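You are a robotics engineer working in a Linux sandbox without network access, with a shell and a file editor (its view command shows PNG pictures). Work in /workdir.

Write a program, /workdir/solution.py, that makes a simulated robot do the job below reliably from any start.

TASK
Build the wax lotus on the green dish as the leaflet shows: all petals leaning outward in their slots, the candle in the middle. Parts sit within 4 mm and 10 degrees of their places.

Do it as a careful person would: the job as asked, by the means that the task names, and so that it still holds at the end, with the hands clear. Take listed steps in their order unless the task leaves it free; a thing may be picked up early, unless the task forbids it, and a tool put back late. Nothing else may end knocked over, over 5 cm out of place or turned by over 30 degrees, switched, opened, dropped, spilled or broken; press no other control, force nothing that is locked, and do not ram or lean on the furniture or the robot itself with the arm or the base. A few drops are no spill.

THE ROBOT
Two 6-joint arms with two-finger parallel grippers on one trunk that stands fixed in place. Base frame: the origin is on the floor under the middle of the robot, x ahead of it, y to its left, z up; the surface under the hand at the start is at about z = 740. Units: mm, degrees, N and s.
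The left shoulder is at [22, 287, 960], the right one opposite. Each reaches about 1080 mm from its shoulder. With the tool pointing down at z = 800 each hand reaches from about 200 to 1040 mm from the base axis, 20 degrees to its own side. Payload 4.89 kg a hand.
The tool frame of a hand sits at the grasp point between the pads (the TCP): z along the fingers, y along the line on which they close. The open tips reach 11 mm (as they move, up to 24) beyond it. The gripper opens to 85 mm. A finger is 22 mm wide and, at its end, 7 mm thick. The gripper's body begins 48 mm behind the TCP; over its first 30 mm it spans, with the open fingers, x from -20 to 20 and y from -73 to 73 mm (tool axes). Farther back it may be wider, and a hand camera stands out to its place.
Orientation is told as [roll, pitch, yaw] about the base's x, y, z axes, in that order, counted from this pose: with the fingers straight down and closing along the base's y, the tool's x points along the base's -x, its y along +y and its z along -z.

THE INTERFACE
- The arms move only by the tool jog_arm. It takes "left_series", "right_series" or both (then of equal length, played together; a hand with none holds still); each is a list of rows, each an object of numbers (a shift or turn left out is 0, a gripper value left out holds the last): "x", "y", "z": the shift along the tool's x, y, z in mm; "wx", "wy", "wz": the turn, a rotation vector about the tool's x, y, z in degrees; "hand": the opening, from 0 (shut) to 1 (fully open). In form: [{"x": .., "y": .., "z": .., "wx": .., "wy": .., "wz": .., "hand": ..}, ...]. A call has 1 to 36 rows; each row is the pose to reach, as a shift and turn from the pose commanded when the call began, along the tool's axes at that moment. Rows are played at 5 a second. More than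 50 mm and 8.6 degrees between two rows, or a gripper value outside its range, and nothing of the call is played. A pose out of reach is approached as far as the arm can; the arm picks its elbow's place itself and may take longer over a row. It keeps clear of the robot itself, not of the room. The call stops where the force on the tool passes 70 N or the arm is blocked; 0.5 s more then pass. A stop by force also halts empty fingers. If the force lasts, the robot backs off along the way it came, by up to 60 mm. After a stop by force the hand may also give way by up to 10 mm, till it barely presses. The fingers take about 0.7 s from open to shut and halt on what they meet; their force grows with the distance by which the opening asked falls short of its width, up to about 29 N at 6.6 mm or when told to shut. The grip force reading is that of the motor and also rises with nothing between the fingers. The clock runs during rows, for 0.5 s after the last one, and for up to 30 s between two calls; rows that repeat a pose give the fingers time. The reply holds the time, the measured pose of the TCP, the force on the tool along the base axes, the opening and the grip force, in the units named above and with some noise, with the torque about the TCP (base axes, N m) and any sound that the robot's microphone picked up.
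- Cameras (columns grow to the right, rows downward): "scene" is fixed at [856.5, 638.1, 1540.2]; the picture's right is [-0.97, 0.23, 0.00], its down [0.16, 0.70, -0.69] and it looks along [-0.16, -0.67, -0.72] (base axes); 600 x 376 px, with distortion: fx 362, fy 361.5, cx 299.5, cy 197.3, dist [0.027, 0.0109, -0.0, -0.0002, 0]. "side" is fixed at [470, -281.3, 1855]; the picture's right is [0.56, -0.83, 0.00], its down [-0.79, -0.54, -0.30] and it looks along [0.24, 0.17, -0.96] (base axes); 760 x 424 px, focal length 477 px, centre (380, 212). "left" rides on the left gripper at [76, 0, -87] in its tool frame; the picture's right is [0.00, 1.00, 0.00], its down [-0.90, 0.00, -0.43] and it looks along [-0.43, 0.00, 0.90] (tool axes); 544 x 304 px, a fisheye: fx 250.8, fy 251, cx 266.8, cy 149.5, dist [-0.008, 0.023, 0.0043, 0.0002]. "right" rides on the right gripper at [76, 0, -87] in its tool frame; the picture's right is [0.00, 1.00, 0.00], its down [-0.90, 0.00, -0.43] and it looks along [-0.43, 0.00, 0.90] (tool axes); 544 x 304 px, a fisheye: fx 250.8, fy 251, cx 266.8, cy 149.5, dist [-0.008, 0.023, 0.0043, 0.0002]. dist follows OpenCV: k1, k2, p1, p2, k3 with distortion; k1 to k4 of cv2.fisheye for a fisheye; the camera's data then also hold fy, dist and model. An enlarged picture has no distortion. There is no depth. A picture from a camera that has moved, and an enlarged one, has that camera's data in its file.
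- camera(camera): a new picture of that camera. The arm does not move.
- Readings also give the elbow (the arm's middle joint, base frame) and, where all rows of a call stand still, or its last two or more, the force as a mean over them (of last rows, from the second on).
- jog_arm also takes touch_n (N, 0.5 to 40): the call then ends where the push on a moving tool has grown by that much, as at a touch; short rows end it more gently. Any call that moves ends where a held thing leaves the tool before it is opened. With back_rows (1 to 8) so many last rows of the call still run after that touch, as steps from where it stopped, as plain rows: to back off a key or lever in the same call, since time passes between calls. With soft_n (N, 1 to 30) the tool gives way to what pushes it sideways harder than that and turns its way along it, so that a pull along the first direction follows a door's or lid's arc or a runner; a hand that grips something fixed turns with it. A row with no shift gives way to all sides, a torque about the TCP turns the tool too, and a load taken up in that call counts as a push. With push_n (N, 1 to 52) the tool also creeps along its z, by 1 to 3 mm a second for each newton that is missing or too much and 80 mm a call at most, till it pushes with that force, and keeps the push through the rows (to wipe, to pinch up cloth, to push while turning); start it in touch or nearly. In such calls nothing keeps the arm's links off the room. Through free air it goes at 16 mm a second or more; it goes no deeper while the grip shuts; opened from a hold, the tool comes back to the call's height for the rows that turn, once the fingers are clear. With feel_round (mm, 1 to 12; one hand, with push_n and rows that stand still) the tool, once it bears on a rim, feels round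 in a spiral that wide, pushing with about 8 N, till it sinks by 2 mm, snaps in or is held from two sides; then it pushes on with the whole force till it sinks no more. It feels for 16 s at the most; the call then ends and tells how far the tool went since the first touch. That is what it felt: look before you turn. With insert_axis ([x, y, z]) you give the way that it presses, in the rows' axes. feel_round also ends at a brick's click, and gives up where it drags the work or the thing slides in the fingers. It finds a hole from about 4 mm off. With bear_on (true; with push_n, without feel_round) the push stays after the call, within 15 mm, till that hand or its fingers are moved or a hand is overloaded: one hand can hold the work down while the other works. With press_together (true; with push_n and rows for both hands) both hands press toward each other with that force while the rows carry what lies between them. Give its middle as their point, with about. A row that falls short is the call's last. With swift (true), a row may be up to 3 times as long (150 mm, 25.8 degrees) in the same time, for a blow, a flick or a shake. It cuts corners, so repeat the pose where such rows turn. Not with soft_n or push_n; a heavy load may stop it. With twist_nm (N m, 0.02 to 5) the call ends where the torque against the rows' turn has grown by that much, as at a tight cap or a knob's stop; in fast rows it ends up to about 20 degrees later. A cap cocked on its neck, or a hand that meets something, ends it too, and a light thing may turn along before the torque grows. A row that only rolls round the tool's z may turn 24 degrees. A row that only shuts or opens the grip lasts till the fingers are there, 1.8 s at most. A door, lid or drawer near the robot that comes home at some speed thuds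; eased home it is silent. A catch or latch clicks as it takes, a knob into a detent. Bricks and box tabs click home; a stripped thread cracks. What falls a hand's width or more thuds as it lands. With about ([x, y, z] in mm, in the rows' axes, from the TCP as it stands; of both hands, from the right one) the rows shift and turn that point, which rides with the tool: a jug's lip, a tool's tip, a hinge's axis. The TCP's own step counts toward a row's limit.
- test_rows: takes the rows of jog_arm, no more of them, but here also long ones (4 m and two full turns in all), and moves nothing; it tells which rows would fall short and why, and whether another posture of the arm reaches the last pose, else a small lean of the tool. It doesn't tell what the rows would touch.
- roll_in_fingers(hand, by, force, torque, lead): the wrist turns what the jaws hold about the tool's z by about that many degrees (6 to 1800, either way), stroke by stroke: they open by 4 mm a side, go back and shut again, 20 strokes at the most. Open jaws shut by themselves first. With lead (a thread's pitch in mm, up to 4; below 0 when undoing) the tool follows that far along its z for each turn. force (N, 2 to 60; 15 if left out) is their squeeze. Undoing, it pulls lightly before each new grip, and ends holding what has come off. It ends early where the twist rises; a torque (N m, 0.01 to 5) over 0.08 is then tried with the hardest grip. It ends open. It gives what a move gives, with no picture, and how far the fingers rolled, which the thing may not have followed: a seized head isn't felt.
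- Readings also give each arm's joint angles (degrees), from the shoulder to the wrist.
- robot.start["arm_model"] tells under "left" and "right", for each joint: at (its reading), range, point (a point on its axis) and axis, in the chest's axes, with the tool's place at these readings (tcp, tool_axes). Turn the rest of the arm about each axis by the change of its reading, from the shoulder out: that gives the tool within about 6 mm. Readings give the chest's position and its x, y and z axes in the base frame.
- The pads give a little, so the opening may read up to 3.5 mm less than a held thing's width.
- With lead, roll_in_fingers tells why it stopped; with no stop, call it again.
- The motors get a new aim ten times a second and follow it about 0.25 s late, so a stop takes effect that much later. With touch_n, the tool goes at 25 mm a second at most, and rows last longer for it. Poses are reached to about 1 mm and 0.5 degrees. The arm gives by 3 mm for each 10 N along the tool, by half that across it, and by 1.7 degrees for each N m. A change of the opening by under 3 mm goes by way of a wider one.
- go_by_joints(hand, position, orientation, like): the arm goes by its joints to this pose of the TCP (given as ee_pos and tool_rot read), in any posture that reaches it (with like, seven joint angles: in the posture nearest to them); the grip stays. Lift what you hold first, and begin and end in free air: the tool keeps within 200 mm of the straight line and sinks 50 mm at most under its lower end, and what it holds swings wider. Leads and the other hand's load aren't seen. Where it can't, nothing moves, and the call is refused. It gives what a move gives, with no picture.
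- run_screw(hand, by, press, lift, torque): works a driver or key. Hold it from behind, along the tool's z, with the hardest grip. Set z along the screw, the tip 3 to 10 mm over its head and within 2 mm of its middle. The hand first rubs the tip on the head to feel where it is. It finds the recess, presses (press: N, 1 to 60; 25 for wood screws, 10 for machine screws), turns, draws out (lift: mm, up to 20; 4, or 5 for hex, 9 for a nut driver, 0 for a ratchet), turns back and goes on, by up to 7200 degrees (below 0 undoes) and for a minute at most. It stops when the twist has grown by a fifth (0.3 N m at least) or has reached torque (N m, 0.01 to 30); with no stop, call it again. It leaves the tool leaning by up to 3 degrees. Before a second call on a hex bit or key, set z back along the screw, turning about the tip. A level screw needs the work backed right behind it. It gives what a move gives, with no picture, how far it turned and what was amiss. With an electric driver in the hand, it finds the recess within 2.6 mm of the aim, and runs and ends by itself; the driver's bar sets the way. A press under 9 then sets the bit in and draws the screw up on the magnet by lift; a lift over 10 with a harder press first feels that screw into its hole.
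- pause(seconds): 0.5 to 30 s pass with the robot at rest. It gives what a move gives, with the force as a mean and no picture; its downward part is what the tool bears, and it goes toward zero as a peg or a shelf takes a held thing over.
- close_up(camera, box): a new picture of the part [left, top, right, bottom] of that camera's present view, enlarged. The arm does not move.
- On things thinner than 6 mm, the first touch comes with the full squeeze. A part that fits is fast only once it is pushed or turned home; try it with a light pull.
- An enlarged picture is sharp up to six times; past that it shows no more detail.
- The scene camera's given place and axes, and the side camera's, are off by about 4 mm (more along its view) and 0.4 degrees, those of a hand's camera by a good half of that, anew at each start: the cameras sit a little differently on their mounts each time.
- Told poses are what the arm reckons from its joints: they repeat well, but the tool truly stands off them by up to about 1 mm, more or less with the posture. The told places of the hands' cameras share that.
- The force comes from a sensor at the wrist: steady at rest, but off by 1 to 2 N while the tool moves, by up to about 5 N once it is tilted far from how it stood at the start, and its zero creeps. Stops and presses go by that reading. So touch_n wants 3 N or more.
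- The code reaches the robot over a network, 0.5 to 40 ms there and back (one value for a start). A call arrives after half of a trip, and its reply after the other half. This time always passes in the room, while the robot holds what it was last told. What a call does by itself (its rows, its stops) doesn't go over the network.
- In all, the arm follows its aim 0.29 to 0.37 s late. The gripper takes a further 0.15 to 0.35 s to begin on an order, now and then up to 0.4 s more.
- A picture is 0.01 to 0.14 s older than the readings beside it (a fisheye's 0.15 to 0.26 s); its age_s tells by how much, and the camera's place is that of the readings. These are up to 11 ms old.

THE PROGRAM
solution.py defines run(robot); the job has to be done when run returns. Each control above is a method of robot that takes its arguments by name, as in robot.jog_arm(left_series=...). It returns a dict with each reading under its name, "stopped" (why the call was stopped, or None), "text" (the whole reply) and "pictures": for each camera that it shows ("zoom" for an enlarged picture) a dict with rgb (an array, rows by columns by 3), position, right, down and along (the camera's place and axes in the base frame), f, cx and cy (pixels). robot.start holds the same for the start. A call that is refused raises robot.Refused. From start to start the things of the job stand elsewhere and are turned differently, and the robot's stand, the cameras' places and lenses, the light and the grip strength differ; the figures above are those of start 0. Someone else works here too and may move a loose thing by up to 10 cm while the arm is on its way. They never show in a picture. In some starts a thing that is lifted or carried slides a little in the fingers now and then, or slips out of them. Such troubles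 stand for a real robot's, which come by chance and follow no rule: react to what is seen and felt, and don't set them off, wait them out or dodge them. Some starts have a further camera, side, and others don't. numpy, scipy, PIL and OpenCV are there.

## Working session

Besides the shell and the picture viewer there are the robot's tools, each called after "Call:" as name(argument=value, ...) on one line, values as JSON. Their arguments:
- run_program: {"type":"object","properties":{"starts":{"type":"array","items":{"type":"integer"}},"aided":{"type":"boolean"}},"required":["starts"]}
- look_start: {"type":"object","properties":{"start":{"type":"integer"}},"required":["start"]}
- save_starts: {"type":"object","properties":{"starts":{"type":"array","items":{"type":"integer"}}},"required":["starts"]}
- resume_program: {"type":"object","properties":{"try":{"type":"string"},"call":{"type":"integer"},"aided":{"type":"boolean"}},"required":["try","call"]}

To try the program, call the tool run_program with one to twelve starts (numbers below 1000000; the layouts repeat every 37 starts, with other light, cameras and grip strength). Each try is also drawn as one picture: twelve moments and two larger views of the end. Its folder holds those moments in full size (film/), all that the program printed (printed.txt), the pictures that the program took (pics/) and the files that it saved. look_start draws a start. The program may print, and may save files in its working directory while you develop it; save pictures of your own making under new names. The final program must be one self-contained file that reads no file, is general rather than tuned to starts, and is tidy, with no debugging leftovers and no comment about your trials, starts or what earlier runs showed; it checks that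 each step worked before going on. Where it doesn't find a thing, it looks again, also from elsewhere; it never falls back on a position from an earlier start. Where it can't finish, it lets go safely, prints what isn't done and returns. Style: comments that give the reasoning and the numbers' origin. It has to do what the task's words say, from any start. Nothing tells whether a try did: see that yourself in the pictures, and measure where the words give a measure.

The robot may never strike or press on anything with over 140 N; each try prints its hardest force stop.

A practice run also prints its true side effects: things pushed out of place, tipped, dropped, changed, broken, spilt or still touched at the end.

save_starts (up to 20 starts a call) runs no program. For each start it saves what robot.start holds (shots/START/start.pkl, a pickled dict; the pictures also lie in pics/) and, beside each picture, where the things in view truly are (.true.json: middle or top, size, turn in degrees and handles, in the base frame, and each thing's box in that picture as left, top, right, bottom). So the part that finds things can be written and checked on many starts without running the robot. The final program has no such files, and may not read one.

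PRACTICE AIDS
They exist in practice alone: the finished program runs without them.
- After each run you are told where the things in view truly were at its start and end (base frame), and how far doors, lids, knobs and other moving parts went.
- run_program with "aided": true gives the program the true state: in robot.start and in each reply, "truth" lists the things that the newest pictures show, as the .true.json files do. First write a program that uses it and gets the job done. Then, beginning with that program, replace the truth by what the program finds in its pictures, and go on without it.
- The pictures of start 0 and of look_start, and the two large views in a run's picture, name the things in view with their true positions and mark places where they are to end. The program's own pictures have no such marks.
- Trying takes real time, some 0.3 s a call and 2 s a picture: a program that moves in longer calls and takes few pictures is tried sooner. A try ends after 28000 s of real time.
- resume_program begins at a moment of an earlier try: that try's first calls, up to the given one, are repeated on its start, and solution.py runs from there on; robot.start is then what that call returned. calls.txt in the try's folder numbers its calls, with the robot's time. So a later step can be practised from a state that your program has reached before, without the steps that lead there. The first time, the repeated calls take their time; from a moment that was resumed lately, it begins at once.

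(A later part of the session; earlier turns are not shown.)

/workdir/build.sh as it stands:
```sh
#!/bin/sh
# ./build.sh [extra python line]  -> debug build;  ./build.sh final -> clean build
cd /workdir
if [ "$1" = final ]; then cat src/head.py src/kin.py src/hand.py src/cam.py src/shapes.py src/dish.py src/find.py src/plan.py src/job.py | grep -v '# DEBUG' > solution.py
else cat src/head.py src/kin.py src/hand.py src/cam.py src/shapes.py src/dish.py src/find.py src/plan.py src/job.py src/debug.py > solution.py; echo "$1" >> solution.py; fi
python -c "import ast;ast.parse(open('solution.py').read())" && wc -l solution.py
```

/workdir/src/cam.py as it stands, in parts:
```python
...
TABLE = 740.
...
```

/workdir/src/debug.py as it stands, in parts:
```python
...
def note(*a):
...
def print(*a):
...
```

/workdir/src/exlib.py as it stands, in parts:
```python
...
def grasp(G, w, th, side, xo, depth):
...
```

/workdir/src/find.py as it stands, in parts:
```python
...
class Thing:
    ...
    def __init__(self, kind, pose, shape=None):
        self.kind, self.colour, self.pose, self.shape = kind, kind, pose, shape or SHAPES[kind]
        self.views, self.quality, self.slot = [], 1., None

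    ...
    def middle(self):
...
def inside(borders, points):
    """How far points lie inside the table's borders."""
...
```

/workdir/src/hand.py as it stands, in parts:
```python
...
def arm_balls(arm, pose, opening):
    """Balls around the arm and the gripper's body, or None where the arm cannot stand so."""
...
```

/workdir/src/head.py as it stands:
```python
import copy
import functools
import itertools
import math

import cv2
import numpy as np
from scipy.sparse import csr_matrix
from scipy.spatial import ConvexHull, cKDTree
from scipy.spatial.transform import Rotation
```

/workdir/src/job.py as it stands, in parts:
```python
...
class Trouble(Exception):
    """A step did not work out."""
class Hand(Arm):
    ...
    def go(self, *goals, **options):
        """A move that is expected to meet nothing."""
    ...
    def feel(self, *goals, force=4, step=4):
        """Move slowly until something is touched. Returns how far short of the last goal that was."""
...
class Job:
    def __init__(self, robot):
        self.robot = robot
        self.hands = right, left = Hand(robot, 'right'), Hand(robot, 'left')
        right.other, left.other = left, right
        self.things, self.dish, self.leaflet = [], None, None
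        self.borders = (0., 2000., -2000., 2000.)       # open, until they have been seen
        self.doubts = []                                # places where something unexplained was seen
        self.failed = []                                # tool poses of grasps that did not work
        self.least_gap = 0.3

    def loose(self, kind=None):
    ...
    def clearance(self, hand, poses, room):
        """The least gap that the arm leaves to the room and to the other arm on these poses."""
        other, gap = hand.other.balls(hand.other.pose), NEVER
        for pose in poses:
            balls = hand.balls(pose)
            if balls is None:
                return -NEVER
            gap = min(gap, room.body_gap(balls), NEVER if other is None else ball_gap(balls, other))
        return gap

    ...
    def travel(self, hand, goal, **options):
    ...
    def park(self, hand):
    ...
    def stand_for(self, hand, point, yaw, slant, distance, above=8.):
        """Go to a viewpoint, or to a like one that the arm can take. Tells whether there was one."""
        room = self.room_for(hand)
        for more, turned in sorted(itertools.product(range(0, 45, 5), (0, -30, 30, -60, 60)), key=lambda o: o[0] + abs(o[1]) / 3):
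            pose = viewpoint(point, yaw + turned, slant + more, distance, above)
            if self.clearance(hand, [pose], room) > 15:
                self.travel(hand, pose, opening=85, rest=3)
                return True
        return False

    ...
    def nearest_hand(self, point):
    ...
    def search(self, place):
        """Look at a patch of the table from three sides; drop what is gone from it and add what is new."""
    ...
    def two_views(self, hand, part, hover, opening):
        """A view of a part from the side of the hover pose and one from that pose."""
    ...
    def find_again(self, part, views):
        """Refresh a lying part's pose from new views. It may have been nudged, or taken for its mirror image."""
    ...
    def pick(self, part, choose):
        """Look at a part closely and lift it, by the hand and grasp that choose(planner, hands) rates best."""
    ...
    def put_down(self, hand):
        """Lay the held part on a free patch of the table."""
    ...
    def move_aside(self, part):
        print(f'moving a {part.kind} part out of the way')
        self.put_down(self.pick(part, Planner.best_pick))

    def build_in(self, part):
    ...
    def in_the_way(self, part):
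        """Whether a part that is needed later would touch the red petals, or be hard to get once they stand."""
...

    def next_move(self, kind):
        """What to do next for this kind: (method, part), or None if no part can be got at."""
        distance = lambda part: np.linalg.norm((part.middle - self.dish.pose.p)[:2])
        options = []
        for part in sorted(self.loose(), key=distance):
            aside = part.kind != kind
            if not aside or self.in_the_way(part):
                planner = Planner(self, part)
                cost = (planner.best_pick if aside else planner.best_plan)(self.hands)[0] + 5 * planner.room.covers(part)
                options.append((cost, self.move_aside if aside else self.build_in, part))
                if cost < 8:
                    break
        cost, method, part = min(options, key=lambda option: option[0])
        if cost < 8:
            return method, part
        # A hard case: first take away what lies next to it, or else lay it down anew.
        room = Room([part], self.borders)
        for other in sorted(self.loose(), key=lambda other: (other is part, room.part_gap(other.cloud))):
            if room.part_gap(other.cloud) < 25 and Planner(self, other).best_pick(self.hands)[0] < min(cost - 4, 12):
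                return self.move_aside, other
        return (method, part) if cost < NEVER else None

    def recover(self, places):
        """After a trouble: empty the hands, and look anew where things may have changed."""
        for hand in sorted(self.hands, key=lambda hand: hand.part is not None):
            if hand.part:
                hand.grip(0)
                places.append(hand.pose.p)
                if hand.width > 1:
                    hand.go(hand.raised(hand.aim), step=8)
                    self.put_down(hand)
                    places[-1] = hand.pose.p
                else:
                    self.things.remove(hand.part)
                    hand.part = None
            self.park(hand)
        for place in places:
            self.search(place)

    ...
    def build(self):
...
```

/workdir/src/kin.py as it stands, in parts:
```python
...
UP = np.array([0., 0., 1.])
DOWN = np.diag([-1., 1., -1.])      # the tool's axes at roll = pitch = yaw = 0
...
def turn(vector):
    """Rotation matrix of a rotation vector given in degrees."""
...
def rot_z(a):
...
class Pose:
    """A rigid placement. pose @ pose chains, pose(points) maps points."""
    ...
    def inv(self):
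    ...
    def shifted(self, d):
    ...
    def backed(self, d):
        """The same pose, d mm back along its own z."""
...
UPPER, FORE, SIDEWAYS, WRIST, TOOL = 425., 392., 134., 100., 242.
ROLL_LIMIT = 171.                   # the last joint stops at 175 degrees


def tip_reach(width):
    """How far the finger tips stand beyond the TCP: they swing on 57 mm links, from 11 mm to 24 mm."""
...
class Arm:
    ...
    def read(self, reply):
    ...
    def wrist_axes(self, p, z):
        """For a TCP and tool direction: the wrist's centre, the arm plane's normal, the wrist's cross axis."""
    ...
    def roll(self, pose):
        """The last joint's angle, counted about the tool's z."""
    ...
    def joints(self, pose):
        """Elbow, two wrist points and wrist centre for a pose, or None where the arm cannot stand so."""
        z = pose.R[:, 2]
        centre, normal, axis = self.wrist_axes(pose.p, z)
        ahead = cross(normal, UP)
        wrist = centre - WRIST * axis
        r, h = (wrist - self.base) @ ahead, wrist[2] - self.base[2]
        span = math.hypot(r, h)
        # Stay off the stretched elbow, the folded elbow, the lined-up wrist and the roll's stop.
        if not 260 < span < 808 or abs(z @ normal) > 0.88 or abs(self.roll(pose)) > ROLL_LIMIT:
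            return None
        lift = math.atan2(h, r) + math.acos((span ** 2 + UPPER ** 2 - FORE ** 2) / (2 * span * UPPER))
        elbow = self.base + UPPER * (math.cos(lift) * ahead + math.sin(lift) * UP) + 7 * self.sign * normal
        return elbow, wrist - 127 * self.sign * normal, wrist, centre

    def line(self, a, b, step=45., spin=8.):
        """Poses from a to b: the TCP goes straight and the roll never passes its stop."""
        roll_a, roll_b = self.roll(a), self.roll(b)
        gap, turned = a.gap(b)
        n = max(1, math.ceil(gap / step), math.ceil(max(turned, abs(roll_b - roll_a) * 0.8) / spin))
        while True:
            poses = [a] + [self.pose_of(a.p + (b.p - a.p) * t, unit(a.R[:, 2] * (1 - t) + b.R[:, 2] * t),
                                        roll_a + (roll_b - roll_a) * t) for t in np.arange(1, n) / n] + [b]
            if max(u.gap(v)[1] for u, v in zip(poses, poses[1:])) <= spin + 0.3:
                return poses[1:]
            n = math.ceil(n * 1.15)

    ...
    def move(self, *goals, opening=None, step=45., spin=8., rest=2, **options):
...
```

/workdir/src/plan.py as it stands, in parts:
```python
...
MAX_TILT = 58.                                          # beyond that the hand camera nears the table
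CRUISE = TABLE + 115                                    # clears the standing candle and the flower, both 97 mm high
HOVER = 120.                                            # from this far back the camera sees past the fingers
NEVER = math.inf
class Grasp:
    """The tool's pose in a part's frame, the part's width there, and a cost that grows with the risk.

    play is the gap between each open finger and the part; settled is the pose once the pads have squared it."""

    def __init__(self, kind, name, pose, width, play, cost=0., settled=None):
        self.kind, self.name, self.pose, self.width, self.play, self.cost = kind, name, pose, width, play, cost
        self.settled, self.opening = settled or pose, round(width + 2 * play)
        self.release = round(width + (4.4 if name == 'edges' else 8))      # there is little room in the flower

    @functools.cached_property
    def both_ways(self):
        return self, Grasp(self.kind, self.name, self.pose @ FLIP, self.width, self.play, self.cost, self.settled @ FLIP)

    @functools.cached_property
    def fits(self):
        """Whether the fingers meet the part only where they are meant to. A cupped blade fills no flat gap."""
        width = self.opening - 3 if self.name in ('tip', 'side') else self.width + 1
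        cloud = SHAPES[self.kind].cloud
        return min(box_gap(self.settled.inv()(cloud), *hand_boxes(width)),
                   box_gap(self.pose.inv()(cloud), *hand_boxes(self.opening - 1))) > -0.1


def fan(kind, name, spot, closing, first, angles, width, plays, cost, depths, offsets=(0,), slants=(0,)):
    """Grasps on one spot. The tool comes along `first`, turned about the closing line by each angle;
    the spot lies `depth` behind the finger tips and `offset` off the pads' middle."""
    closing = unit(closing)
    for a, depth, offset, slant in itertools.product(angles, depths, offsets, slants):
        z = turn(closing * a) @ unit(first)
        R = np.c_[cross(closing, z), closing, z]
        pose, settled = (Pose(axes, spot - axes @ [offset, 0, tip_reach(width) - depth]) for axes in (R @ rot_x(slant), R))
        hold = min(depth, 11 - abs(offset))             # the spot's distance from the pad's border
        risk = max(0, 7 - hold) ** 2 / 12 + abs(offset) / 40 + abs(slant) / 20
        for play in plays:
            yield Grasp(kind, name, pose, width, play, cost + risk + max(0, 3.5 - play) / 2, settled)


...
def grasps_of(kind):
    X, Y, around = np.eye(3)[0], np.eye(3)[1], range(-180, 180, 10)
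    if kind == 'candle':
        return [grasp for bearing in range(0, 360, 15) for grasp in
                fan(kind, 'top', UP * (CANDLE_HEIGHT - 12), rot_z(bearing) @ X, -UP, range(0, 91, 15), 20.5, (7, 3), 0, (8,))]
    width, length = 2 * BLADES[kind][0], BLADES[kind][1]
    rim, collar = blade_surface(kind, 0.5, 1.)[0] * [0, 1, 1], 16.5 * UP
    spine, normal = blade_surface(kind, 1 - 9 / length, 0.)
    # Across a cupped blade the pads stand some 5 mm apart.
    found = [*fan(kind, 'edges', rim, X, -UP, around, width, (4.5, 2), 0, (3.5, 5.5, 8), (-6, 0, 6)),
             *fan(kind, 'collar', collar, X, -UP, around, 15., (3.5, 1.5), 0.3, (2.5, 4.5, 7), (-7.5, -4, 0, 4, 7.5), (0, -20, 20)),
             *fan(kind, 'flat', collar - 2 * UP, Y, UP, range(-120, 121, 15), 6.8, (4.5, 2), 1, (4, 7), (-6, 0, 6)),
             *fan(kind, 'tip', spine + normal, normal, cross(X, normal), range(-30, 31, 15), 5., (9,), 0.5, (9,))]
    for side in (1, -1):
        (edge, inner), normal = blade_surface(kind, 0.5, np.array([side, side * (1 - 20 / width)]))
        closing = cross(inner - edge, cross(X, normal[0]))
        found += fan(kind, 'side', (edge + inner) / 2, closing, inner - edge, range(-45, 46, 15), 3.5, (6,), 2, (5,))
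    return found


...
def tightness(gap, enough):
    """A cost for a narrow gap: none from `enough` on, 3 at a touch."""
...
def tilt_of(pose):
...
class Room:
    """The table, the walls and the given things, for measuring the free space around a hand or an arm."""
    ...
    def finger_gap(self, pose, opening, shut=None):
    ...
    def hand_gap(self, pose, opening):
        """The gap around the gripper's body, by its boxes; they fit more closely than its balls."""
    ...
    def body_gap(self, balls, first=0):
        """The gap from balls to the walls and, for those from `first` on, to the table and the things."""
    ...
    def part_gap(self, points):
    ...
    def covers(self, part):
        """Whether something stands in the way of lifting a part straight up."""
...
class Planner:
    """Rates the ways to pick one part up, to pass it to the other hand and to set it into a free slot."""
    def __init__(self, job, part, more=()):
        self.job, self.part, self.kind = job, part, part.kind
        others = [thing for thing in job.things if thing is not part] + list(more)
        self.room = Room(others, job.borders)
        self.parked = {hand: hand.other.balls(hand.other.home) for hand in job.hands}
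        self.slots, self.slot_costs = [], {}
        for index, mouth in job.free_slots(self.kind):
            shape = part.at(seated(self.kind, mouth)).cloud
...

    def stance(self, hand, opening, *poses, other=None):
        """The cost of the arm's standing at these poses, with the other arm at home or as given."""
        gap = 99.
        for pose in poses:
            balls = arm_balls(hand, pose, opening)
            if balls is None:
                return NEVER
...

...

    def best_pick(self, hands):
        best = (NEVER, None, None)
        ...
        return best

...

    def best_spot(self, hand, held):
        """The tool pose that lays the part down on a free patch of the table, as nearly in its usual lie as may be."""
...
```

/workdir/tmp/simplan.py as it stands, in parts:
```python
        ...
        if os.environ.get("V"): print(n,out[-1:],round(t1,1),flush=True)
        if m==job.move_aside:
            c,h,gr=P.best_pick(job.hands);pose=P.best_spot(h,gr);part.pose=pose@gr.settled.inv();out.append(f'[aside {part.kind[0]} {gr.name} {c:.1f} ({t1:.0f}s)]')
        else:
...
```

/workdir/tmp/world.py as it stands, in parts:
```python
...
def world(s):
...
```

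```bash
cd /workdir; cat > tmp/t.py <<'E'
from world import *
for s,xy in ((7,(890,-174)),(7,(971,-322)),(11,(906,-124)),(17,(888,248)),(17,(800,-354)),(17,(900,-160)),(19,(965,-336))):
    job=world(s);part=min(job.loose(),key=lambda p:np.linalg.norm(p.middle[:2]-xy));P=Planner(job,part);print(s,part.kind,job.dish.pose.p,[t.pose.p for t in job.things if t.kind=='paper'])
    for b,gr in [o for o in P.open_grasps if o[1].fits][:3]:
        T=part.pose@gr.pose;h=job.nearest_hand(part.middle);row=[]
        for w in gr.both_ways:
            T=part.pose@w.pose
            for Q in (T,T.backed(120),T.shifted(UP*115)):
                B=arm_balls(h,Q,w.opening)
                if B is None: row.append('None');continue
                gaps=[P.room.body_gap(x[None]) for x in B[11:]]
                row.append('%d(%d)/%d'%(min(gaps),np.argmin(gaps),P.room.hand_gap(Q,w.opening)))
            row.append('|')
        print('  ',gr.name,gr.play,round(b,1),'z',T.R[:,2]*10,'lift',[round(float(P.room.finger_gap(T.shifted(UP*x),gr.width)),1) for x in (0,15,35)],*row)
E
timeout 500 python tmp/t.py | cut -c1-250
```

```text
7 white [749.4   6.3 740. ] [array([993.4,  82.3, 740. ])]
   collar 1.5 3.5 z [-0.9 -1.6 -9.8] lift [2.3, 10.0, 10.0] 154(9)/33 None None | 154(9)/33 None None |
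   collar 1.5 3.7 z [-2.1 -0.3 -9.8] lift [2.3, 10.0, 10.0] None None None | None None None |
   collar 3.5 3.8 z [-0.9 -1.6 -9.8] lift [3.4, 10.0, 10.0] 154(9)/33 None None | 154(9)/33 None None |
7 white [749.4   6.3 740. ] [array([993.4,  82.3, 740. ])]
   edges 4.5 0.9 z [ -0.4   0.4 -10. ] lift [3.2, 10.0, 10.0] None None None | None None None |
   edges 4.5 1.0 z [ -0.4   0.4 -10. ] lift [3.7, 10.0, 10.0] None None None | None None None |
   edges 4.5 1.0 z [ -0.4   0.4 -10. ] lift [9.2, 10.0, 10.0] None None None | None None None |
11 white [751.4   3.9 740. ] [array([995.4,  -8.1, 740. ])]
   collar 3.5 2.2 z [ -0.7  -0.  -10. ] lift [6.0, 10.0, 10.0] None None None | None None None |
   collar 3.5 2.2 z [ 0.1 -1.6 -9.9] lift [6.2, 10.0, 10.0] 173(9)/12 None None | 173(9)/12 None None |
   collar 3.5 2.6 z [ 0.9 -3.1 -9.5] lift [4.7, 10.0, 10.0] 194(9)/18 None None | 194(9)/18 None None |
17 red [751.2   6.  740. ] [array([987.2,  18. , 740. ])]
   collar 1.5 6.7 z [-0.9  0.8 -9.9] lift [0.5, 10.0, 10.0] 138(9)/-5 None None | None None None |
   collar 1.5 7.0 z [-2.5  1.2 -9.6] lift [0.3, 10.0, 10.0] None None None | None None None |
17 pink [751.2   6.  740. ] [array([987.2,  18. , 740. ])]
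   collar 1.5 4.5 z [-4.7  0.5 -8.8] lift [2.6, 10.0, 10.0] 78(5)/8 None 78(5)/98 | 78(5)/8 None 78(5)/98 |
   collar 3.5 4.9 z [-4.7  0.5 -8.8] lift [2.6, 10.0, 10.0] 78(5)/8 None 78(5)/98 | 78(5)/8 None 78(5)/98 |
   collar 1.5 5.0 z [-4.5  2.2 -8.6] lift [2.1, 10.0, 10.0] 37(5)/4 None 37(5)/98 | 37(5)/4 None 37(5)/98 |
17 white [751.2   6.  740. ] [array([987.2,  18. , 740. ])]
   collar 3.5 4.5 z [-2.5  0.6 -9.7] lift [0.8, 10.0, 10.0] None None None | None None None |
   collar 3.5 4.6 z [-1.2  1.8 -9.8] lift [0.8, 10.0, 10.0] None None None | None None None |
   collar 1.5 4.7 z [-1.2  1.8 -9.8] lift [0.8, 10.0, 10.0] None None None | None None None |
19 white [750.3 -45.8 740. ] [array([986.3, -13.8, 740. ])]
   collar 3.5 2.2 z [ -0.6   0.3 -10. ] lift [6.0, 10.0, 10.0] None None None | None None None |
   collar 3.5 2.2 z [-0.4 -1.4 -9.9] lift [6.9, 10.0, 10.0] None None None | None None None |
   collar 3.5 2.4 z [-0.1 -3.1 -9.5] lift [5.4, 10.0, 10.0] None None None | None None None |
```

```bash
cd /workdir; python - <<'E'
p='src/kin.py'; s=open(p).read()
s=s.replace('''ROLL_LIMIT = 171.                   # the last joint stops at 175 degrees
''','''ROLL_LIMIT = 171.                   # the last joint stops at 175 degrees
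SPAN = 809.                         # from shoulder to wrist; at 817 mm the elbow is stretched
''')
s=s.replace("260 < span < 808","260 < span < SPAN")
s=s.replace('''    def line(self''','''    def eased(self, pose):
        """The pose, leaning outward just as far as it takes to reach it: a degree gains about 4 mm."""
        for _ in range(5):
            centre, normal, axis = self.wrist_axes(pose.p, pose.R[:, 2])
            way = centre - WRIST * axis - self.base
            excess = np.linalg.norm(way - (way @ normal) * normal) - (SPAN - 0.3)
            if excess < 0.2:
                break
            pose = Pose(turn(-normal * min(excess / 4, 6)) @ pose.R, pose.p)
        return pose

    def line(self''')
s=s.replace('''                                        roll_a + (roll_b - roll_a) * t) for t in np.arange(1, n) / n] + [b]
''','''                                        roll_a + (roll_b - roll_a) * t) for t in np.arange(1, n) / n] + [b]
            poses = [self.eased(pose) for pose in poses]
''')
open(p,'w').write(s)

p='src/plan.py'; s=open(p).read()
s=s.replace("(3.5, 5.5, 8), (-6, 0, 6)),","(3.5, 5.5, 8), (-6, 0, 6), (0, -7, 7)),").replace("(0, -20, 20)),","(0, -9, 9, -20, 20)),")
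s=s.replace("abs(slant) / 20\n","abs(slant) * width / 300\n")
s=s.replace('''        for pose in poses:
            balls = arm_balls(hand, pose, opening)
''','''        for pose in (poses[0], *map(hand.eased, poses[1:])):
            balls = arm_balls(hand, pose, opening)
''')
s=s.replace('''        """The cost of the arm's standing at these poses, with the other arm at home or as given."""''','''        """The cost of the arm's standing at the first pose and passing the others, with the other arm at home or as given."""''')
a=s.index("    @functools.cached_property\n    def open_grasps"); b=s.index("    def best_pick")
s=s[:a]+'''    def crowding(self, grasp):
        """What it costs that the fingers have little room at this grasp, or that a like one has failed."""
        if grasp not in self.crowdings:
            pose, cost = self.part.pose @ grasp.pose, NEVER
            gap = self.room.finger_gap(pose, grasp.opening, grasp.width)
            if gap > 0.3 and min(self.room.finger_gap(pose.shifted(UP * h), grasp.width) for h in (15, 35)) > 0 and grasp.fits:
                cost = tightness(gap, 5) + 2 * sum(np.linalg.norm(pose.p - other.p) < 10 and pose.R[:, 2] @ other.R[:, 2] > 0.94
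                                                   for other in self.job.failed)
            self.crowdings[grasp] = cost
        return self.crowdings[grasp]

    def picks(self, hands, names=None):
        """The ways to pick the part up, as (least cost of this and all later ones, cost, hand, grasp)."""
        grasps = grasps_of(self.kind)
        tilts = np.degrees(np.arccos(np.clip([-self.part.pose.R[2] @ grasp.pose.R[:, 2] for grasp in grasps], -1, 1)))
        queue = sorted((grasp.cost + (tilt / 35) ** 2, k, False) for k, (grasp, tilt) in enumerate(zip(grasps, tilts))
                       if tilt < MAX_TILT and (names is None or grasp.name in names))
        while queue and queue[0][0] < 10:
            bound, k, rated = heapq.heappop(queue)
            if not rated:
                heapq.heappush(queue, (bound + self.crowding(grasps[k]), k, True))
                continue
            for hand, way in itertools.product(hands, grasps[k].both_ways):
                pose = self.part.pose @ way.pose
                stance = self.stance(hand, way.opening, pose, pose.backed(HOVER), pose.shifted(UP * (CRUISE - TABLE)))
                if stance < NEVER:
                    yield bound, bound + stance + abs(hand.roll(pose) - hand.roll(hand.aim)) / 500, hand, way

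'''+s[b:]
s=s.replace("self.slots, self.slot_costs = [], {}","self.slots, self.slot_costs, self.crowdings = [], {}, {}")
s=s.replace("if grasp.name in ('edges', 'tip') and grasp.cost < 0.6 and tilt_of(grasp.pose) < 45 and 60 < between < 150 \\","if grasp.name in ('edges', 'tip') and grasp.cost < 0.6 and tilt_of(grasp.pose) < 45 and 60 < between < 150 \\")
s=s.replace('''    def best_spot(self''','''    def best_drag(self, hands):
        """For a part that the fingers cannot get around: a hand, the pose in which its shut fingers
        press on the part's middle, and the shift that draws it into the open."""
        cloud, best = self.part.cloud, (NEVER, None, None, None)
        for bearing in range(0, 360, 20):
            shift = rot_z(bearing) @ [40, 0, 0]
            gaps = [self.room.part_gap(cloud + shift * share) for share in (0.15, 0.3, 0.6, 1)]
            cost = sum(tightness(gap, 30) for gap in gaps) + 3 * (min(gaps) < 1.5) + 5 * (inside(self.job.borders, cloud + shift).min() < 50)
            for hand, yaw in itertools.product(hands if cost < best[0] else (), range(bearing, bearing + 360, 90)):
                pose = hand.eased(Pose(rot_z(yaw) @ DOWN, self.part.middle + UP * tip_reach(0)))
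                pose = pose.shifted(self.part.middle - pose([0, 0, tip_reach(0)]))
                local = pose.inv()(cloud)
                pose = pose.backed(tip_reach(0) - local[(abs(local[:, :2]) < [11, 7]).all(1), 2].min(initial=40))
                path = [pose.shifted(shift * share - 2 * UP) for share in (0, 0.25, 0.5, 0.75, 1)]
                extra = tightness(max(0, min(self.room.finger_gap(step.shifted(UP), 0) for step in path)), 6) + \\
                    self.stance(hand, 0, pose, path[-1], pose.backed(HOVER)) + abs(hand.roll(pose) - hand.roll(hand.aim)) / 300
                best = min(best, (cost + extra, hand, pose, shift), key=lambda option: option[0])
        return best[1:]

    def best_spot(self''')
open(p,'w').write(s)
p='src/head.py'; s=open(p).read(); open(p,'w').write(s.replace("import itertools","import heapq\nimport itertools"))

p='src/job.py'; s=open(p).read()
s=s.replace("        self.least_gap = 0.3\n","")
s=s.replace('''            balls = hand.balls(pose)
            if balls is None:
                return -NEVER''','''            balls = hand.balls(hand.eased(pose))
            if balls is None:
                return -NEVER''')
s=s.replace('''            if self.clearance(hand, [pose], room) > 15:''','''            if hand.joints(pose) and self.clearance(hand, [pose], room) > 15:''')
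s=s.replace('''        print(f'moving a {part.kind} part out of the way')
        self.put_down(self.pick(part, Planner.best_pick))
''','''        print(f'laying a {part.kind} part down elsewhere')
        part.moves += 1
        self.put_down(self.pick(part, Planner.best_pick))

    def draw_out(self, part):
        """Press lightly on a part with the shut fingers and draw it away from what hems it in."""
        print(f'drawing a {part.kind} part into the open')
        part.moves += 1
        hand, pose, _ = Planner(self, part).best_drag(self.hands)
        if hand is None:
            raise Trouble(f'the {part.kind} part is out of reach')
        self.park(hand.other)
        self.find_again(part, self.two_views(hand, part, pose.backed(HOVER), 60))
        if Planner(self, part).best_pick([hand])[0] > 5:
            _, pose, shift = Planner(self, part).best_drag([hand])
            if pose is None:
                raise Trouble(f'the {part.kind} part is out of reach')
            self.travel(hand, pose.backed(80), opening=0)
            hand.go(pose.backed(25), step=20)
            if hand.feel(hand.aim, pose.backed(-12), force=3, step=3) < 20:
                note('drag', part.middle, shift, hand.pose.p - pose.p)  # DEBUG
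                hand.move(hand.aim.shifted(shift), step=3, push_n=3)
                note('dragged', hand.pose.p - pose.p, hand.force)  # DEBUG
            hand.go(hand.aim.backed(40), step=15)
            self.search(part.middle + shift / 2)
''')
a=s.index("    def next_move"); b=s.index("    def recover")
s=s[:a]+'''    def next_move(self, kind):
        """What to do next towards this kind: a method, and the part to apply it to. Parts near the dish go first."""
        distance = lambda part: np.linalg.norm((part.middle - self.dish.pose.p)[:2])
        options = []
        for part in sorted(self.loose(), key=distance):
            aside = part.kind != kind
            if not aside or (part.moves < 3 and self.in_the_way(part)):
                planner = Planner(self, part)
                cost = (planner.best_pick if aside else planner.best_plan)(self.hands)[0] + 5 * planner.room.covers(part)
                options.append((cost - 3 * part.moves, self.move_aside if aside else self.build_in, part))
                if options[-1][0] < (5.5 if aside else 7.5):
                    return options[-1][1:]
                if aside:
                    break
        # Only hard cases are left. Lay the part down anew, or first take away what lies next to it, or draw it out.
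        cost, method, part = options[-1] if aside else min(options, key=lambda option: option[0])
        room = Room([part], self.borders)
        for other in sorted(self.loose(), key=lambda other: (other is not part, room.part_gap(other.cloud))):
            planner = Planner(self, other)
            if room.part_gap(other.cloud) < 20 and other.moves < 3 and not planner.room.covers(other) and \\
                    planner.best_pick(self.hands)[0] < 5.5:
                return self.move_aside, other
        return (method if cost < 9 else self.draw_out), part

'''+s[b:]
open(p,'w').write(s)
p='src/find.py'; s=open(p).read()
s=s.replace("self.views, self.quality, self.slot = [], 1., None","self.views, self.quality, self.slot, self.moves = [], 1., None, 0")
open(p,'w').write(s)
p='tmp/simplan.py'; s=open(p).read()
s=s.replace("        if m==job.move_aside:\n","        if m==job.draw_out:\n            h,pose,sh=P.best_drag(job.hands);part.moves+=1;out.append(f'[DRAG {part.kind[0]} {part.middle} {sh} ({t1:.0f}s)]');part.pose=part.pose.shifted(sh)\n        elif m==job.move_aside:\n            part.moves+=1\n")
open(p,'w').write(s)
E
(timeout 500 python -u tmp/simplan.py 0 1 3 6 7 > tmp/a.txt 2>&1 &  timeout 500 python -u tmp/simplan.py 9 11 14 16 17 19 > tmp/b.txt 2>&1; wait); cat tmp/a.txt tmp/b.txt | sed 's/ edges / e /g; s/edges>/e>/g; s/>edges/>e/g; s/collar/c/g; s/ (0s)//g'
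```

```text
0 94 [aside w e 0.4]|[aside w e 0.3]|rR e 2.3/0.1|rR e 1.0/0.3|rL e 0.1/0.0|rR e 1.6/0.6 (3s)|rL e 1.5/0.6|rL e 4.4/0.6|rL e 3.2/2.1 (4s)|[aside r e 0.6 (9s)]|rL e 3.1/2.2 (4s)|pL e 1.9/0.7|pR e 2.5/2.3|pR e 2.0/1.3|pR e>tip 6.3/1.2 (7s)|pR e>tip 4.2/1.2 (6s)|pR e 3.6/1.0|wR c>e 5.0/0.1|wR e 3.0/0.9|wR e>tip 5.0/0.3|wR e>tip 4.3/0.3|wL e>tip 4.1/0.1|cR top 0.0/0.0
1 117 [aside w e 1.1]|rR e 0.8/0.3|rR e 1.1/0.3 (8s)|rL e 0.8/0.3 (6s)|rL e 0.0/0.0 (6s)|rL e 3.1/2.3 (7s)|rL e 1.2/0.3 (7s)|rL e 1.6/0.6 (7s)|[aside r side 2.5 (6s)]|rR e 2.4/1.6|pL e 2.2/1.3 (3s)|pR c>e 5.7/0.7|pL e 3.2/1.9 (3s)|pR e>tip 4.4/1.2 (7s)|pR e>tip 4.9/1.2 (4s)|[aside p e 0.4 (7s)]|pR e 3.4/1.0|wR e 2.2/0.7|wR e>tip 6.1/0.1 (3s)|wR c>tip 6.9/0.1|wL e>tip 4.1/0.1|[DRAG w [ 899.2 -322.3  746.3] [ 37.6 -13.7   0. ]]|wR c>tip 5.9/0.1|cR top 0.4/0.2
3 69 [aside p e 0.4]|[aside w e 1.7]|[aside w c 2.2]|rL e 1.0/0.3|rL e 0.6/0.3|rL e 0.9/0.3|rR e 1.2/0.7|rL e 0.8/0.3|rL e 0.8/0.3|rL e 3.9/3.0 (3s)|rL e 4.4/3.5 (5s)|pL e 1.6/0.7|pR e 1.7/0.7|pR e 2.0/1.3|pR c>e 6.0/0.1|pR e 3.5/1.0|pR e>tip 4.2/1.2 (5s)|wR c>e 7.3/0.1|wR e>tip 4.2/0.1|wR e>tip 4.6/0.3|wL e>tip 4.1/0.1|[aside w e 3.8 (1s)]|wR e>tip 4.1/0.1|cR top 0.0/0.0
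6 159 rR e 1.1/0.3|rL e 2.8/0.1 (10s)|rL e 0.1/0.0 (6s)|rL e 0.9/0.3 (6s)|rL e 3.2/1.0 (8s)|rL e 1.5/0.6 (6s)|rL e 4.5/2.7 (7s)|[aside w c 3.5 (5s)]|[aside r side 3.4 (3s)]|rR e 2.3/1.0|pR e>tip 4.3/1.2 (6s)|pR e 2.7/0.7|pR e 2.2/1.3|pL e>tip 4.3/1.2 (10s)|pR e>tip 5.0/1.2 (5s)|pL e>tip 6.3/1.4 (9s)|wR c>e 5.2/0.7 (7s)|wR e>tip 4.2/0.1 (4s)|wR e>tip 4.6/0.3|wL e>tip 4.1/0.1|[DRAG w [ 882.7 -108.7  753.7] [37.6 13.7  0. ] (1s)]|wR c>tip 6.1/0.1|cL top 0.4/0.2
9 120 [aside p c 1.6 (1s)]|[aside c top 0.0 (1s)]|rL e 1.1/0.3|[aside w c 4.6 (1s)]|[aside w e 1.1]|rL e 0.1/0.0|rR e 0.9/0.3 (4s)|rL e 2.0/1.0 (6s)|rL e 3.4/1.6 (6s)|rL e 1.9/0.6 (5s)|rL e 1.9/1.0 (4s)|[aside r side 2.4 (3s)]|rR e 3.8/1.6|pR c>e 5.7/0.7 (4s)|pR e>tip 4.4/1.2 (9s)|pR e 2.1/0.8 (5s)|pR e>tip 4.8/1.2 (9s)|pL e>tip 4.3/1.2 (5s)|[aside p side 5.3 (3s)]|pL c>e 5.7/0.4 (4s)|wR e 4.0/1.3|wR e>tip 4.2/0.1 (3s)|wR e>tip 5.0/0.1|wR e>tip 4.1/0.1|[aside w c 4.9 (1s)]|wR e>tip 5.0/0.1|cR top 0.0/0.0
11 85 [aside c top 0.0]|[aside w e 1.1]|[aside w e 1.1]|rL e 2.5/0.3|rL c>e 7.0/0.3|rL e 1.0/0.3|rL e 0.1/0.0|rL e 1.6/0.6|rL e 1.8/0.6 (9s)|rL e 3.0/1.0 (5s)|[aside r c 2.9 (4s)]|rR e 1.7/0.6|pL e 2.1/1.3|pR e 1.8/0.7|pR c>e 6.9/0.1 (3s)|pR e>tip 4.2/1.2|pR e 3.9/1.0 (3s)|pR e>tip 4.9/1.2 (6s)|wR c>e 5.3/0.3|wR e>tip 5.0/0.3 (4s)|wL e>tip 4.1/0.1|wR e>tip 4.6/0.1|wL e>tip 4.1/0.1|cR top 0.0/0.0
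14 96 [aside p e 0.1 (1s)]|rR e 0.9/0.3|rR e 0.8/0.3|rL e 0.5/0.1|rR e 0.8/0.3|rL e 2.9/2.3 (8s)|rL e 1.7/0.6 (7s)|rL e 1.7/0.6 (6s)|[aside r c 4.5 (5s)]|rL e 2.4/1.6|pR e 2.2/1.3|pR c>e 5.5/0.7|pR c>e 6.0/0.4 (3s)|pL e>tip 4.2/1.2 (4s)|pR e>tip 4.4/1.2 (5s)|[DRAG p [ 562.  -275.8  760.1] [-40.   0.   0.] (2s)]|pR e>tip 5.9/1.2 (3s)|wL e>tip 5.0/0.3 (4s)|wR e>tip 4.5/0.1|wR c>e 5.3/0.3|wR e>tip 4.9/0.3|[DRAG w [ 794.9 -175.9  751. ] [ 30.6 -25.7   0. ]]|[DRAG w [ 825.6 -201.6  751. ] [ -6.9 -39.4   0. ]]|wR c>e 14.8/3.4|cL top 0.0/0.0
```

```bash
cd /workdir
./build.sh "LIMIT=3"
```

```text
1948 solution.py
```

Call:
run_program(starts=[0,3], aided=true)

```text
start 0: the program ran to its end; ended at 273 s after 129 calls; force stops 0; side effects: none; picture: runs/013_start0/film.png
truly, at the start (base frame, mm): large red petal middle [700.0, 175.0, 777.0], turned -90.0 degrees; large red petal middle [501.0, 49.0, 742.0], turned -85.0 degrees; large red petal middle [594.0, 17.0, 742.0], turned 68.0 degrees; large red petal middle [764.0, 331.0, 742.0], turned 116.0 degrees; large red petal middle [819.0, 77.0, 748.0], turned 28.0 degrees; large red petal middle [1039.0, 269.0, 742.0], turned -84.0 degrees; large red petal middle [910.0, 220.0, 748.0], turned 107.0 degrees; large red petal middle [674.0, 266.0, 748.0], turned -121.0 degrees; medium pink petal middle [1028.0, -411.0, 742.0], turned -136.0 degrees; medium pink petal middle [617.0, -505.0, 742.0], turned 83.0 degrees; medium pink petal middle [831.0, -540.0, 742.0], turned 52.0 degrees; medium pink petal middle [587.0, -114.0, 742.0], turned 144.0 degrees; medium pink petal middle [550.0, -317.0, 742.0], turned 98.0 degrees; medium pink petal middle [705.0, -484.0, 742.0], turned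 29.0 degrees; small white petal middle [637.0, -238.0, 743.0], turned 122.0 degrees; small white petal middle [794.0, -295.0, 749.0], turned 69.0 degrees
truly, at the end (base frame, mm): large red petal middle [718.0, -173.0, 779.0], turned 158.0 degrees; large red petal middle [501.0, 49.0, 742.0], turned -85.0 degrees; large red petal middle [672.0, -63.0, 779.0], turned 68.0 degrees; large red petal middle [764.0, 331.0, 742.0], turned 116.0 degrees; large red petal middle [783.0, -16.0, 779.0], turned -22.0 degrees; large red petal middle [1039.0, 269.0, 742.0], turned -84.0 degrees; large red petal middle [910.0, 220.0, 748.0], turned 107.0 degrees; large red petal middle [674.0, 266.0, 748.0], turned -121.0 degrees; medium pink petal middle [1028.0, -411.0, 742.0], turned -136.0 degrees; medium pink petal middle [617.0, -505.0, 742.0], turned 83.0 degrees; medium pink petal middle [831.0, -540.0, 742.0], turned 52.0 degrees; medium pink petal middle [587.0, -114.0, 742.0], turned 144.0 degrees; medium pink petal middle [550.0, -317.0, 742.0], turned 98.0 degrees; medium pink petal middle [705.0, -484.0, 742.0], turned 29.0 degrees; small white petal middle [637.0, -238.0, 743.0], turned 122.0 degrees; small white petal middle [794.0, -295.0, 749.0], turned 69.0 degrees
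found {'red': 8, 'pink': 6, 'white': 5, 'candle': 1}
laying a white part down elsewhere
laying a white part down elsewhere
Traceback (most recent call last):
  File "solution.py", line 1945, in run
    try: _run(Counted(robot))
         ~~~~^^^^^^^^^^^^^^^^
  File "solution.py", line 1890, in run
    job.build()
    ~~~~~~~~~^^
  File "solution.py", line 1876, in build
    method(part)
    ~~~~~~^^^^^^
  File "solution.py", line 1942, in limited
    if len(self.built()) >= LIMIT: raise SystemError('limit')
                                   ^^^^^^^^^^^^^^^^^^^^^^^^^^
SystemError: limit

built 3 real 380 cpu 39

start 3: the program ran to its end; ended at 305 s after 142 calls; force stops 0; side effects: none; picture: runs/013_start3/film.png
truly, at the start (base frame, mm): large red petal middle [700.0, 225.0, 777.0], turned -90.0 degrees; large red petal middle [748.0, 421.0, 742.0], turned -42.0 degrees; large red petal middle [603.0, 120.0, 742.0], turned -5.0 degrees; large red petal middle [535.0, -19.0, 742.0], turned 142.0 degrees; large red petal middle [886.0, 36.0, 742.0], turned 18.0 degrees; large red petal middle [930.0, 390.0, 742.0], turned -172.0 degrees; large red petal middle [890.0, 225.0, 777.0], turned -90.0 degrees; large red petal middle [800.0, 114.0, 748.0], turned -62.0 degrees; medium pink petal middle [767.0, -369.0, 754.0], turned -100.0 degrees; medium pink petal middle [621.0, -310.0, 748.0], turned -48.0 degrees; medium pink petal middle [600.0, -142.0, 742.0], turned 164.0 degrees; medium pink petal middle [465.0, -133.0, 742.0], turned 58.0 degrees; medium pink petal middle [773.0, -165.0, 742.0], turned 6.0 degrees; medium pink petal middle [852.0, -465.0, 742.0], turned 13.0 degrees; small white petal middle [636.0, -89.0, 743.0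], turned 179.0 degrees; small white petal middle [911.0, -187.0, 743.0], turned 1.0 degrees
truly, at the end (base frame, mm): large red petal middle [700.0, 225.0, 777.0], turned -90.0 degrees; large red petal middle [748.0, 421.0, 742.0], turned -42.0 degrees; large red petal middle [603.0, 120.0, 742.0], turned -5.0 degrees; large red petal middle [718.0, -123.0, 779.0], turned 157.0 degrees; large red petal middle [829.0, -13.0, 779.0], turned -68.0 degrees; large red petal middle [930.0, 390.0, 742.0], turned -172.0 degrees; large red petal middle [890.0, 225.0, 777.0], turned -90.0 degrees; large red petal middle [718.0, 33.0, 779.0], turned 22.0 degrees; medium pink petal middle [767.0, -369.0, 754.0], turned -100.0 degrees; medium pink petal middle [621.0, -310.0, 748.0], turned -48.0 degrees; medium pink petal middle [600.0, -142.0, 742.0], turned 164.0 degrees; medium pink petal middle [465.0, -133.0, 742.0], turned 58.0 degrees; medium pink petal middle [492.0, -287.0, 742.0], turned -1.0 degrees; medium pink petal middle [852.0, -465.0, 742.0], turned 13.0 degrees; small white petal middle [462.0, 105.0, 743.0], turned -178.0 degrees; small white petal middle [911.0, -187.0, 743.0], turned 1.0 degrees
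found {'red': 8, 'pink': 6, 'white': 5, 'candle': 1}
laying a pink part down elsewhere
laying a white part down elsewhere
laying a white part down elsewhere
Traceback (most recent call last):
  File "solution.py", line 1945, in run
    try: _run(Counted(robot))
         ~~~~^^^^^^^^^^^^^^^^
  File "solution.py", line 1890, in run
    job.build()
    ~~~~~~~~~^^
  File "solution.py", line 1876, in build
    method(part)
    ~~~~~~^^^^^^
  File "solution.py", line 1942, in limited
    if len(self.built()) >= LIMIT: raise SystemError('limit')
                                   ^^^^^^^^^^^^^^^^^^^^^^^^^^
SystemError: limit

built 3 real 411 cpu 37
```

```bash
cd /workdir; wc -l src/{head,kin,hand,cam,shapes,dish,find,plan,job,debug}.py | tr '\n' ' '; cat runs/013_start0/log.txt | head -60 | cut -c1-170; ls -la runs/013_start0; du -sh runs/013_start0
```

```text
    12 src/head.py    186 src/kin.py     54 src/hand.py    153 src/cam.py    129 src/shapes.py    119 src/dish.py    332 src/find.py    339 src/plan.py    572 src/job.py     51 src/debug.py   1947 total     20    33 c11 calibrated right [749.2 -95.2 739.4] -0.06 [ 0.9  2.  -3.1] [ 0.2 -0.2 -0. ] 459.25
    59    89 c34 calibrated left [750.  -93.5 740.3] -0.04 [ 0.2 -0.7  2.8] [ 0.   0.  -0.1] 444.50
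    81   129 c47 ## found {'red': 8, 'pink': 6, 'white': 5, 'candle': 1}
    81   130 c47 ## laying a white part down elsewhere
   105   151 c51 found white q 0.87 views [22, 23] moved [ 0.5  1.3 -0.9] [-0.1 -0.7 -1.9] up [ 1.7 -8.7  4.6] low -1.63
   105   151 c51 pick white [ 728.3 -183.8  754.6] left edges cost 0.33 tilt 12.28 theta 70.00
   112   157 c54 closed edges -0.04 31.60 32.00 [0.5 0.8 0.6]
   122   171 c58 put down [ 459.2 -173.2  764.7] 5.48
   127   176 c60 ## laying a white part down elsewhere
   138   189 c65 found white q 0.90 views [24, 25] moved [ 0.5  1.7 -0.3] [ 0.8 -1.1 -2.3] up [-0.  -9.8  1.9] low -1.53
   138   189 c65 pick white [ 629.  -144.2  744.7] right edges cost 0.19 tilt 1.13 theta 80.00
   144   196 c68 closed edges 0.49 31.60 32.00 [0.7 0.2 0.3]
   155   213 c72 put down [ 468.2 -425.1  764.8] 5.94
   171   233 c78 found red q 0.96 views [26, 27] moved [ 0.2  0.7 -1.2] [-0.5 -0.8 -1. ] up [ 0.  -5.4  8.4] low -1.29
   171   234 c78 pick red [818.1  76.4 758.5] right edges cost 2.20 tilt 23.86 theta 12.19
   179   241 c81 closed edges -0.02 49.10 50.00 [ 0.2  0.4 -0.1]
   183   248 c84 held red q 0.94 views [28] moved [-7.5  2.  -1.9] [1.  9.  2.9] up [-0.4 -5.3  8.5] low 112.21
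   183   248 c84 slot 1 0.14
   189   257 c87 dish [ 0.  -0.1  0.4] 317.00
   189   257 c87 held red q 0.96 views [29] moved [ 0.5 -1.8 -0.3] [-0.4 -0.4 -0.3] up [ 0.1 -0.  10. ] low 54.31
   189   257 c87 aim [ 0.  -1.6 29. ] [-0.1 -0.5 -0.4]
   194   264 c89 down 0 0 12.60 [0.7 1.4 2.9]
   198   271 c92 seated red q 0.91 views [30] moved [-0.3 -0.   0.2] [-0.2  0.  -0.1] up [-0.  -0.9 10. ] low 13.62
   198   271 c92 ## red part 1 is in place
   208   285 c96 found red q 0.93 views [31, 32] moved [ 0.4  0.2 -0.3] [-0.9 -0.   0.1] up [ 0.1 -6.8  7.3] low -1.04
   208   286 c96 pick red [590.9  17.6 752.3] right edges cost 0.77 tilt 23.07 theta 20.00
   215   293 c99 closed edges 0.07 49.60 50.00 [ 0.2  0.5 -0.4]
   219   301 c102 held red q 0.85 views [33] moved [-1.4  2.  -2.2] [1.7 0.5 0.3] up [-0.  -6.6  7.5] low 113.35
   219   301 c102 slot 3 0.27
   224   308 c105 dish [-0.1  0.3  0.1] 224.00
   224   308 c105 held red q 0.85 views [34] moved [-1.  -0.7 -0.1] [-0.1  2.9  1.6] up [-0.6 -0.1 10. ] low 54.26
   224   308 c105 aim [-1.8 -0.6 29.4] [-0.4  3.2  1.3]
   229   315 c107 down 0 0 12.71 [-0.7  0.2  3. ]
   234   322 c110 seated red q 0.95 views [35] moved [-0.2  0.1  0. ] [-0.1 -0.5 -0.1] up [ 0.1 -0.9 10. ] low 13.38
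   234   322 c110 ## red part 2 is in place
   245   337 c115 found red q 0.96 views [36, 37] moved [-0.   0.4  0.5] [ 0.3 -0.5 -0.5] up [-0.  -0.6 10. ] low 11.43
   245   337 c115 pick red [694.4 174.9 785.6] left edges cost 0.01 tilt 3.43 theta 0.00
   252   344 c118 closed edges -0.48 49.60 50.00 [-0.3  0.9 -0.1]
   256   352 c121 held red q 0.93 views [38] moved [-0.1  0.2 -0.9] [ 0.2 -1.3  0.4] up [ 0.2 -0.6 10. ] low 114.62
   256   352 c121 slot 5 0.00
   263   361 c124 dish [ 0.  -0.1 -0. ] 318.00
   263   361 c124 held red q 0.93 views [39] moved [2.5 0.  0.1] [-0.1 -0.2 -0.2] up [ 0. -0. 10.] low 55.09
   263   361 c124 aim [ 3.2 -0.1 30.1] [-0.2 -0.1 -0.4]
   268   368 c126 down 0 0 11.83 [-0.7  0.   4.3]
   273   375 c129 seated red q 0.96 views [40] moved [-0.  -0.5 -0.1] [-0.3 -0.1  0.2] up [ 0.  -0.9 10. ] low 13.37
   273   375 c129 ## red part 3 is in place
   273   380 c129 Traceback (most recent call last):
  File "solution.py", line 1945, in run
    try: _run(Counted(robot))
         ~~~~^^^^^^^^^^^^^^^^
  File "solution.py", line 1890, in run
    job.build()
    ~~~~~~~~~^^
  File "solution.py", line 1876, in build
    method(part)
    ~~~~~~^^^^^^
  File "solution.py", line 1942, in limited
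    if len(self.built()) >= LIMIT: raise SystemError('limit')
                                   ^^^^^^^^^^^^^^^^^^^^^^^^^^
SystemError: limit
total 18648
drwxr-xr-x  4 agent agent     4096 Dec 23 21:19 .
drwxr-xr-x 28 agent agent     4096 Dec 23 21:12 ..
-rw-r--r--  1 agent agent     2461 Jan  1  1970 calls.txt
drwxr-xr-x  2 agent agent     4096 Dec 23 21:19 film
-rw-r--r--  1 agent agent  1481927 Jan  1  1970 film.png
-rw-r--r--  1 agent agent 17476897 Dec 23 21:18 log.pkl
-rw-r--r--  1 agent agent     4062 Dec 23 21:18 log.txt
drwxr-xr-x  2 agent agent     4096 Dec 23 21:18 pics
-rw-r--r--  1 agent agent      618 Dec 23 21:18 printed.txt
-rw-r--r--  1 agent agent   103433 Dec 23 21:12 solution.py
40M	runs/013_start0
```

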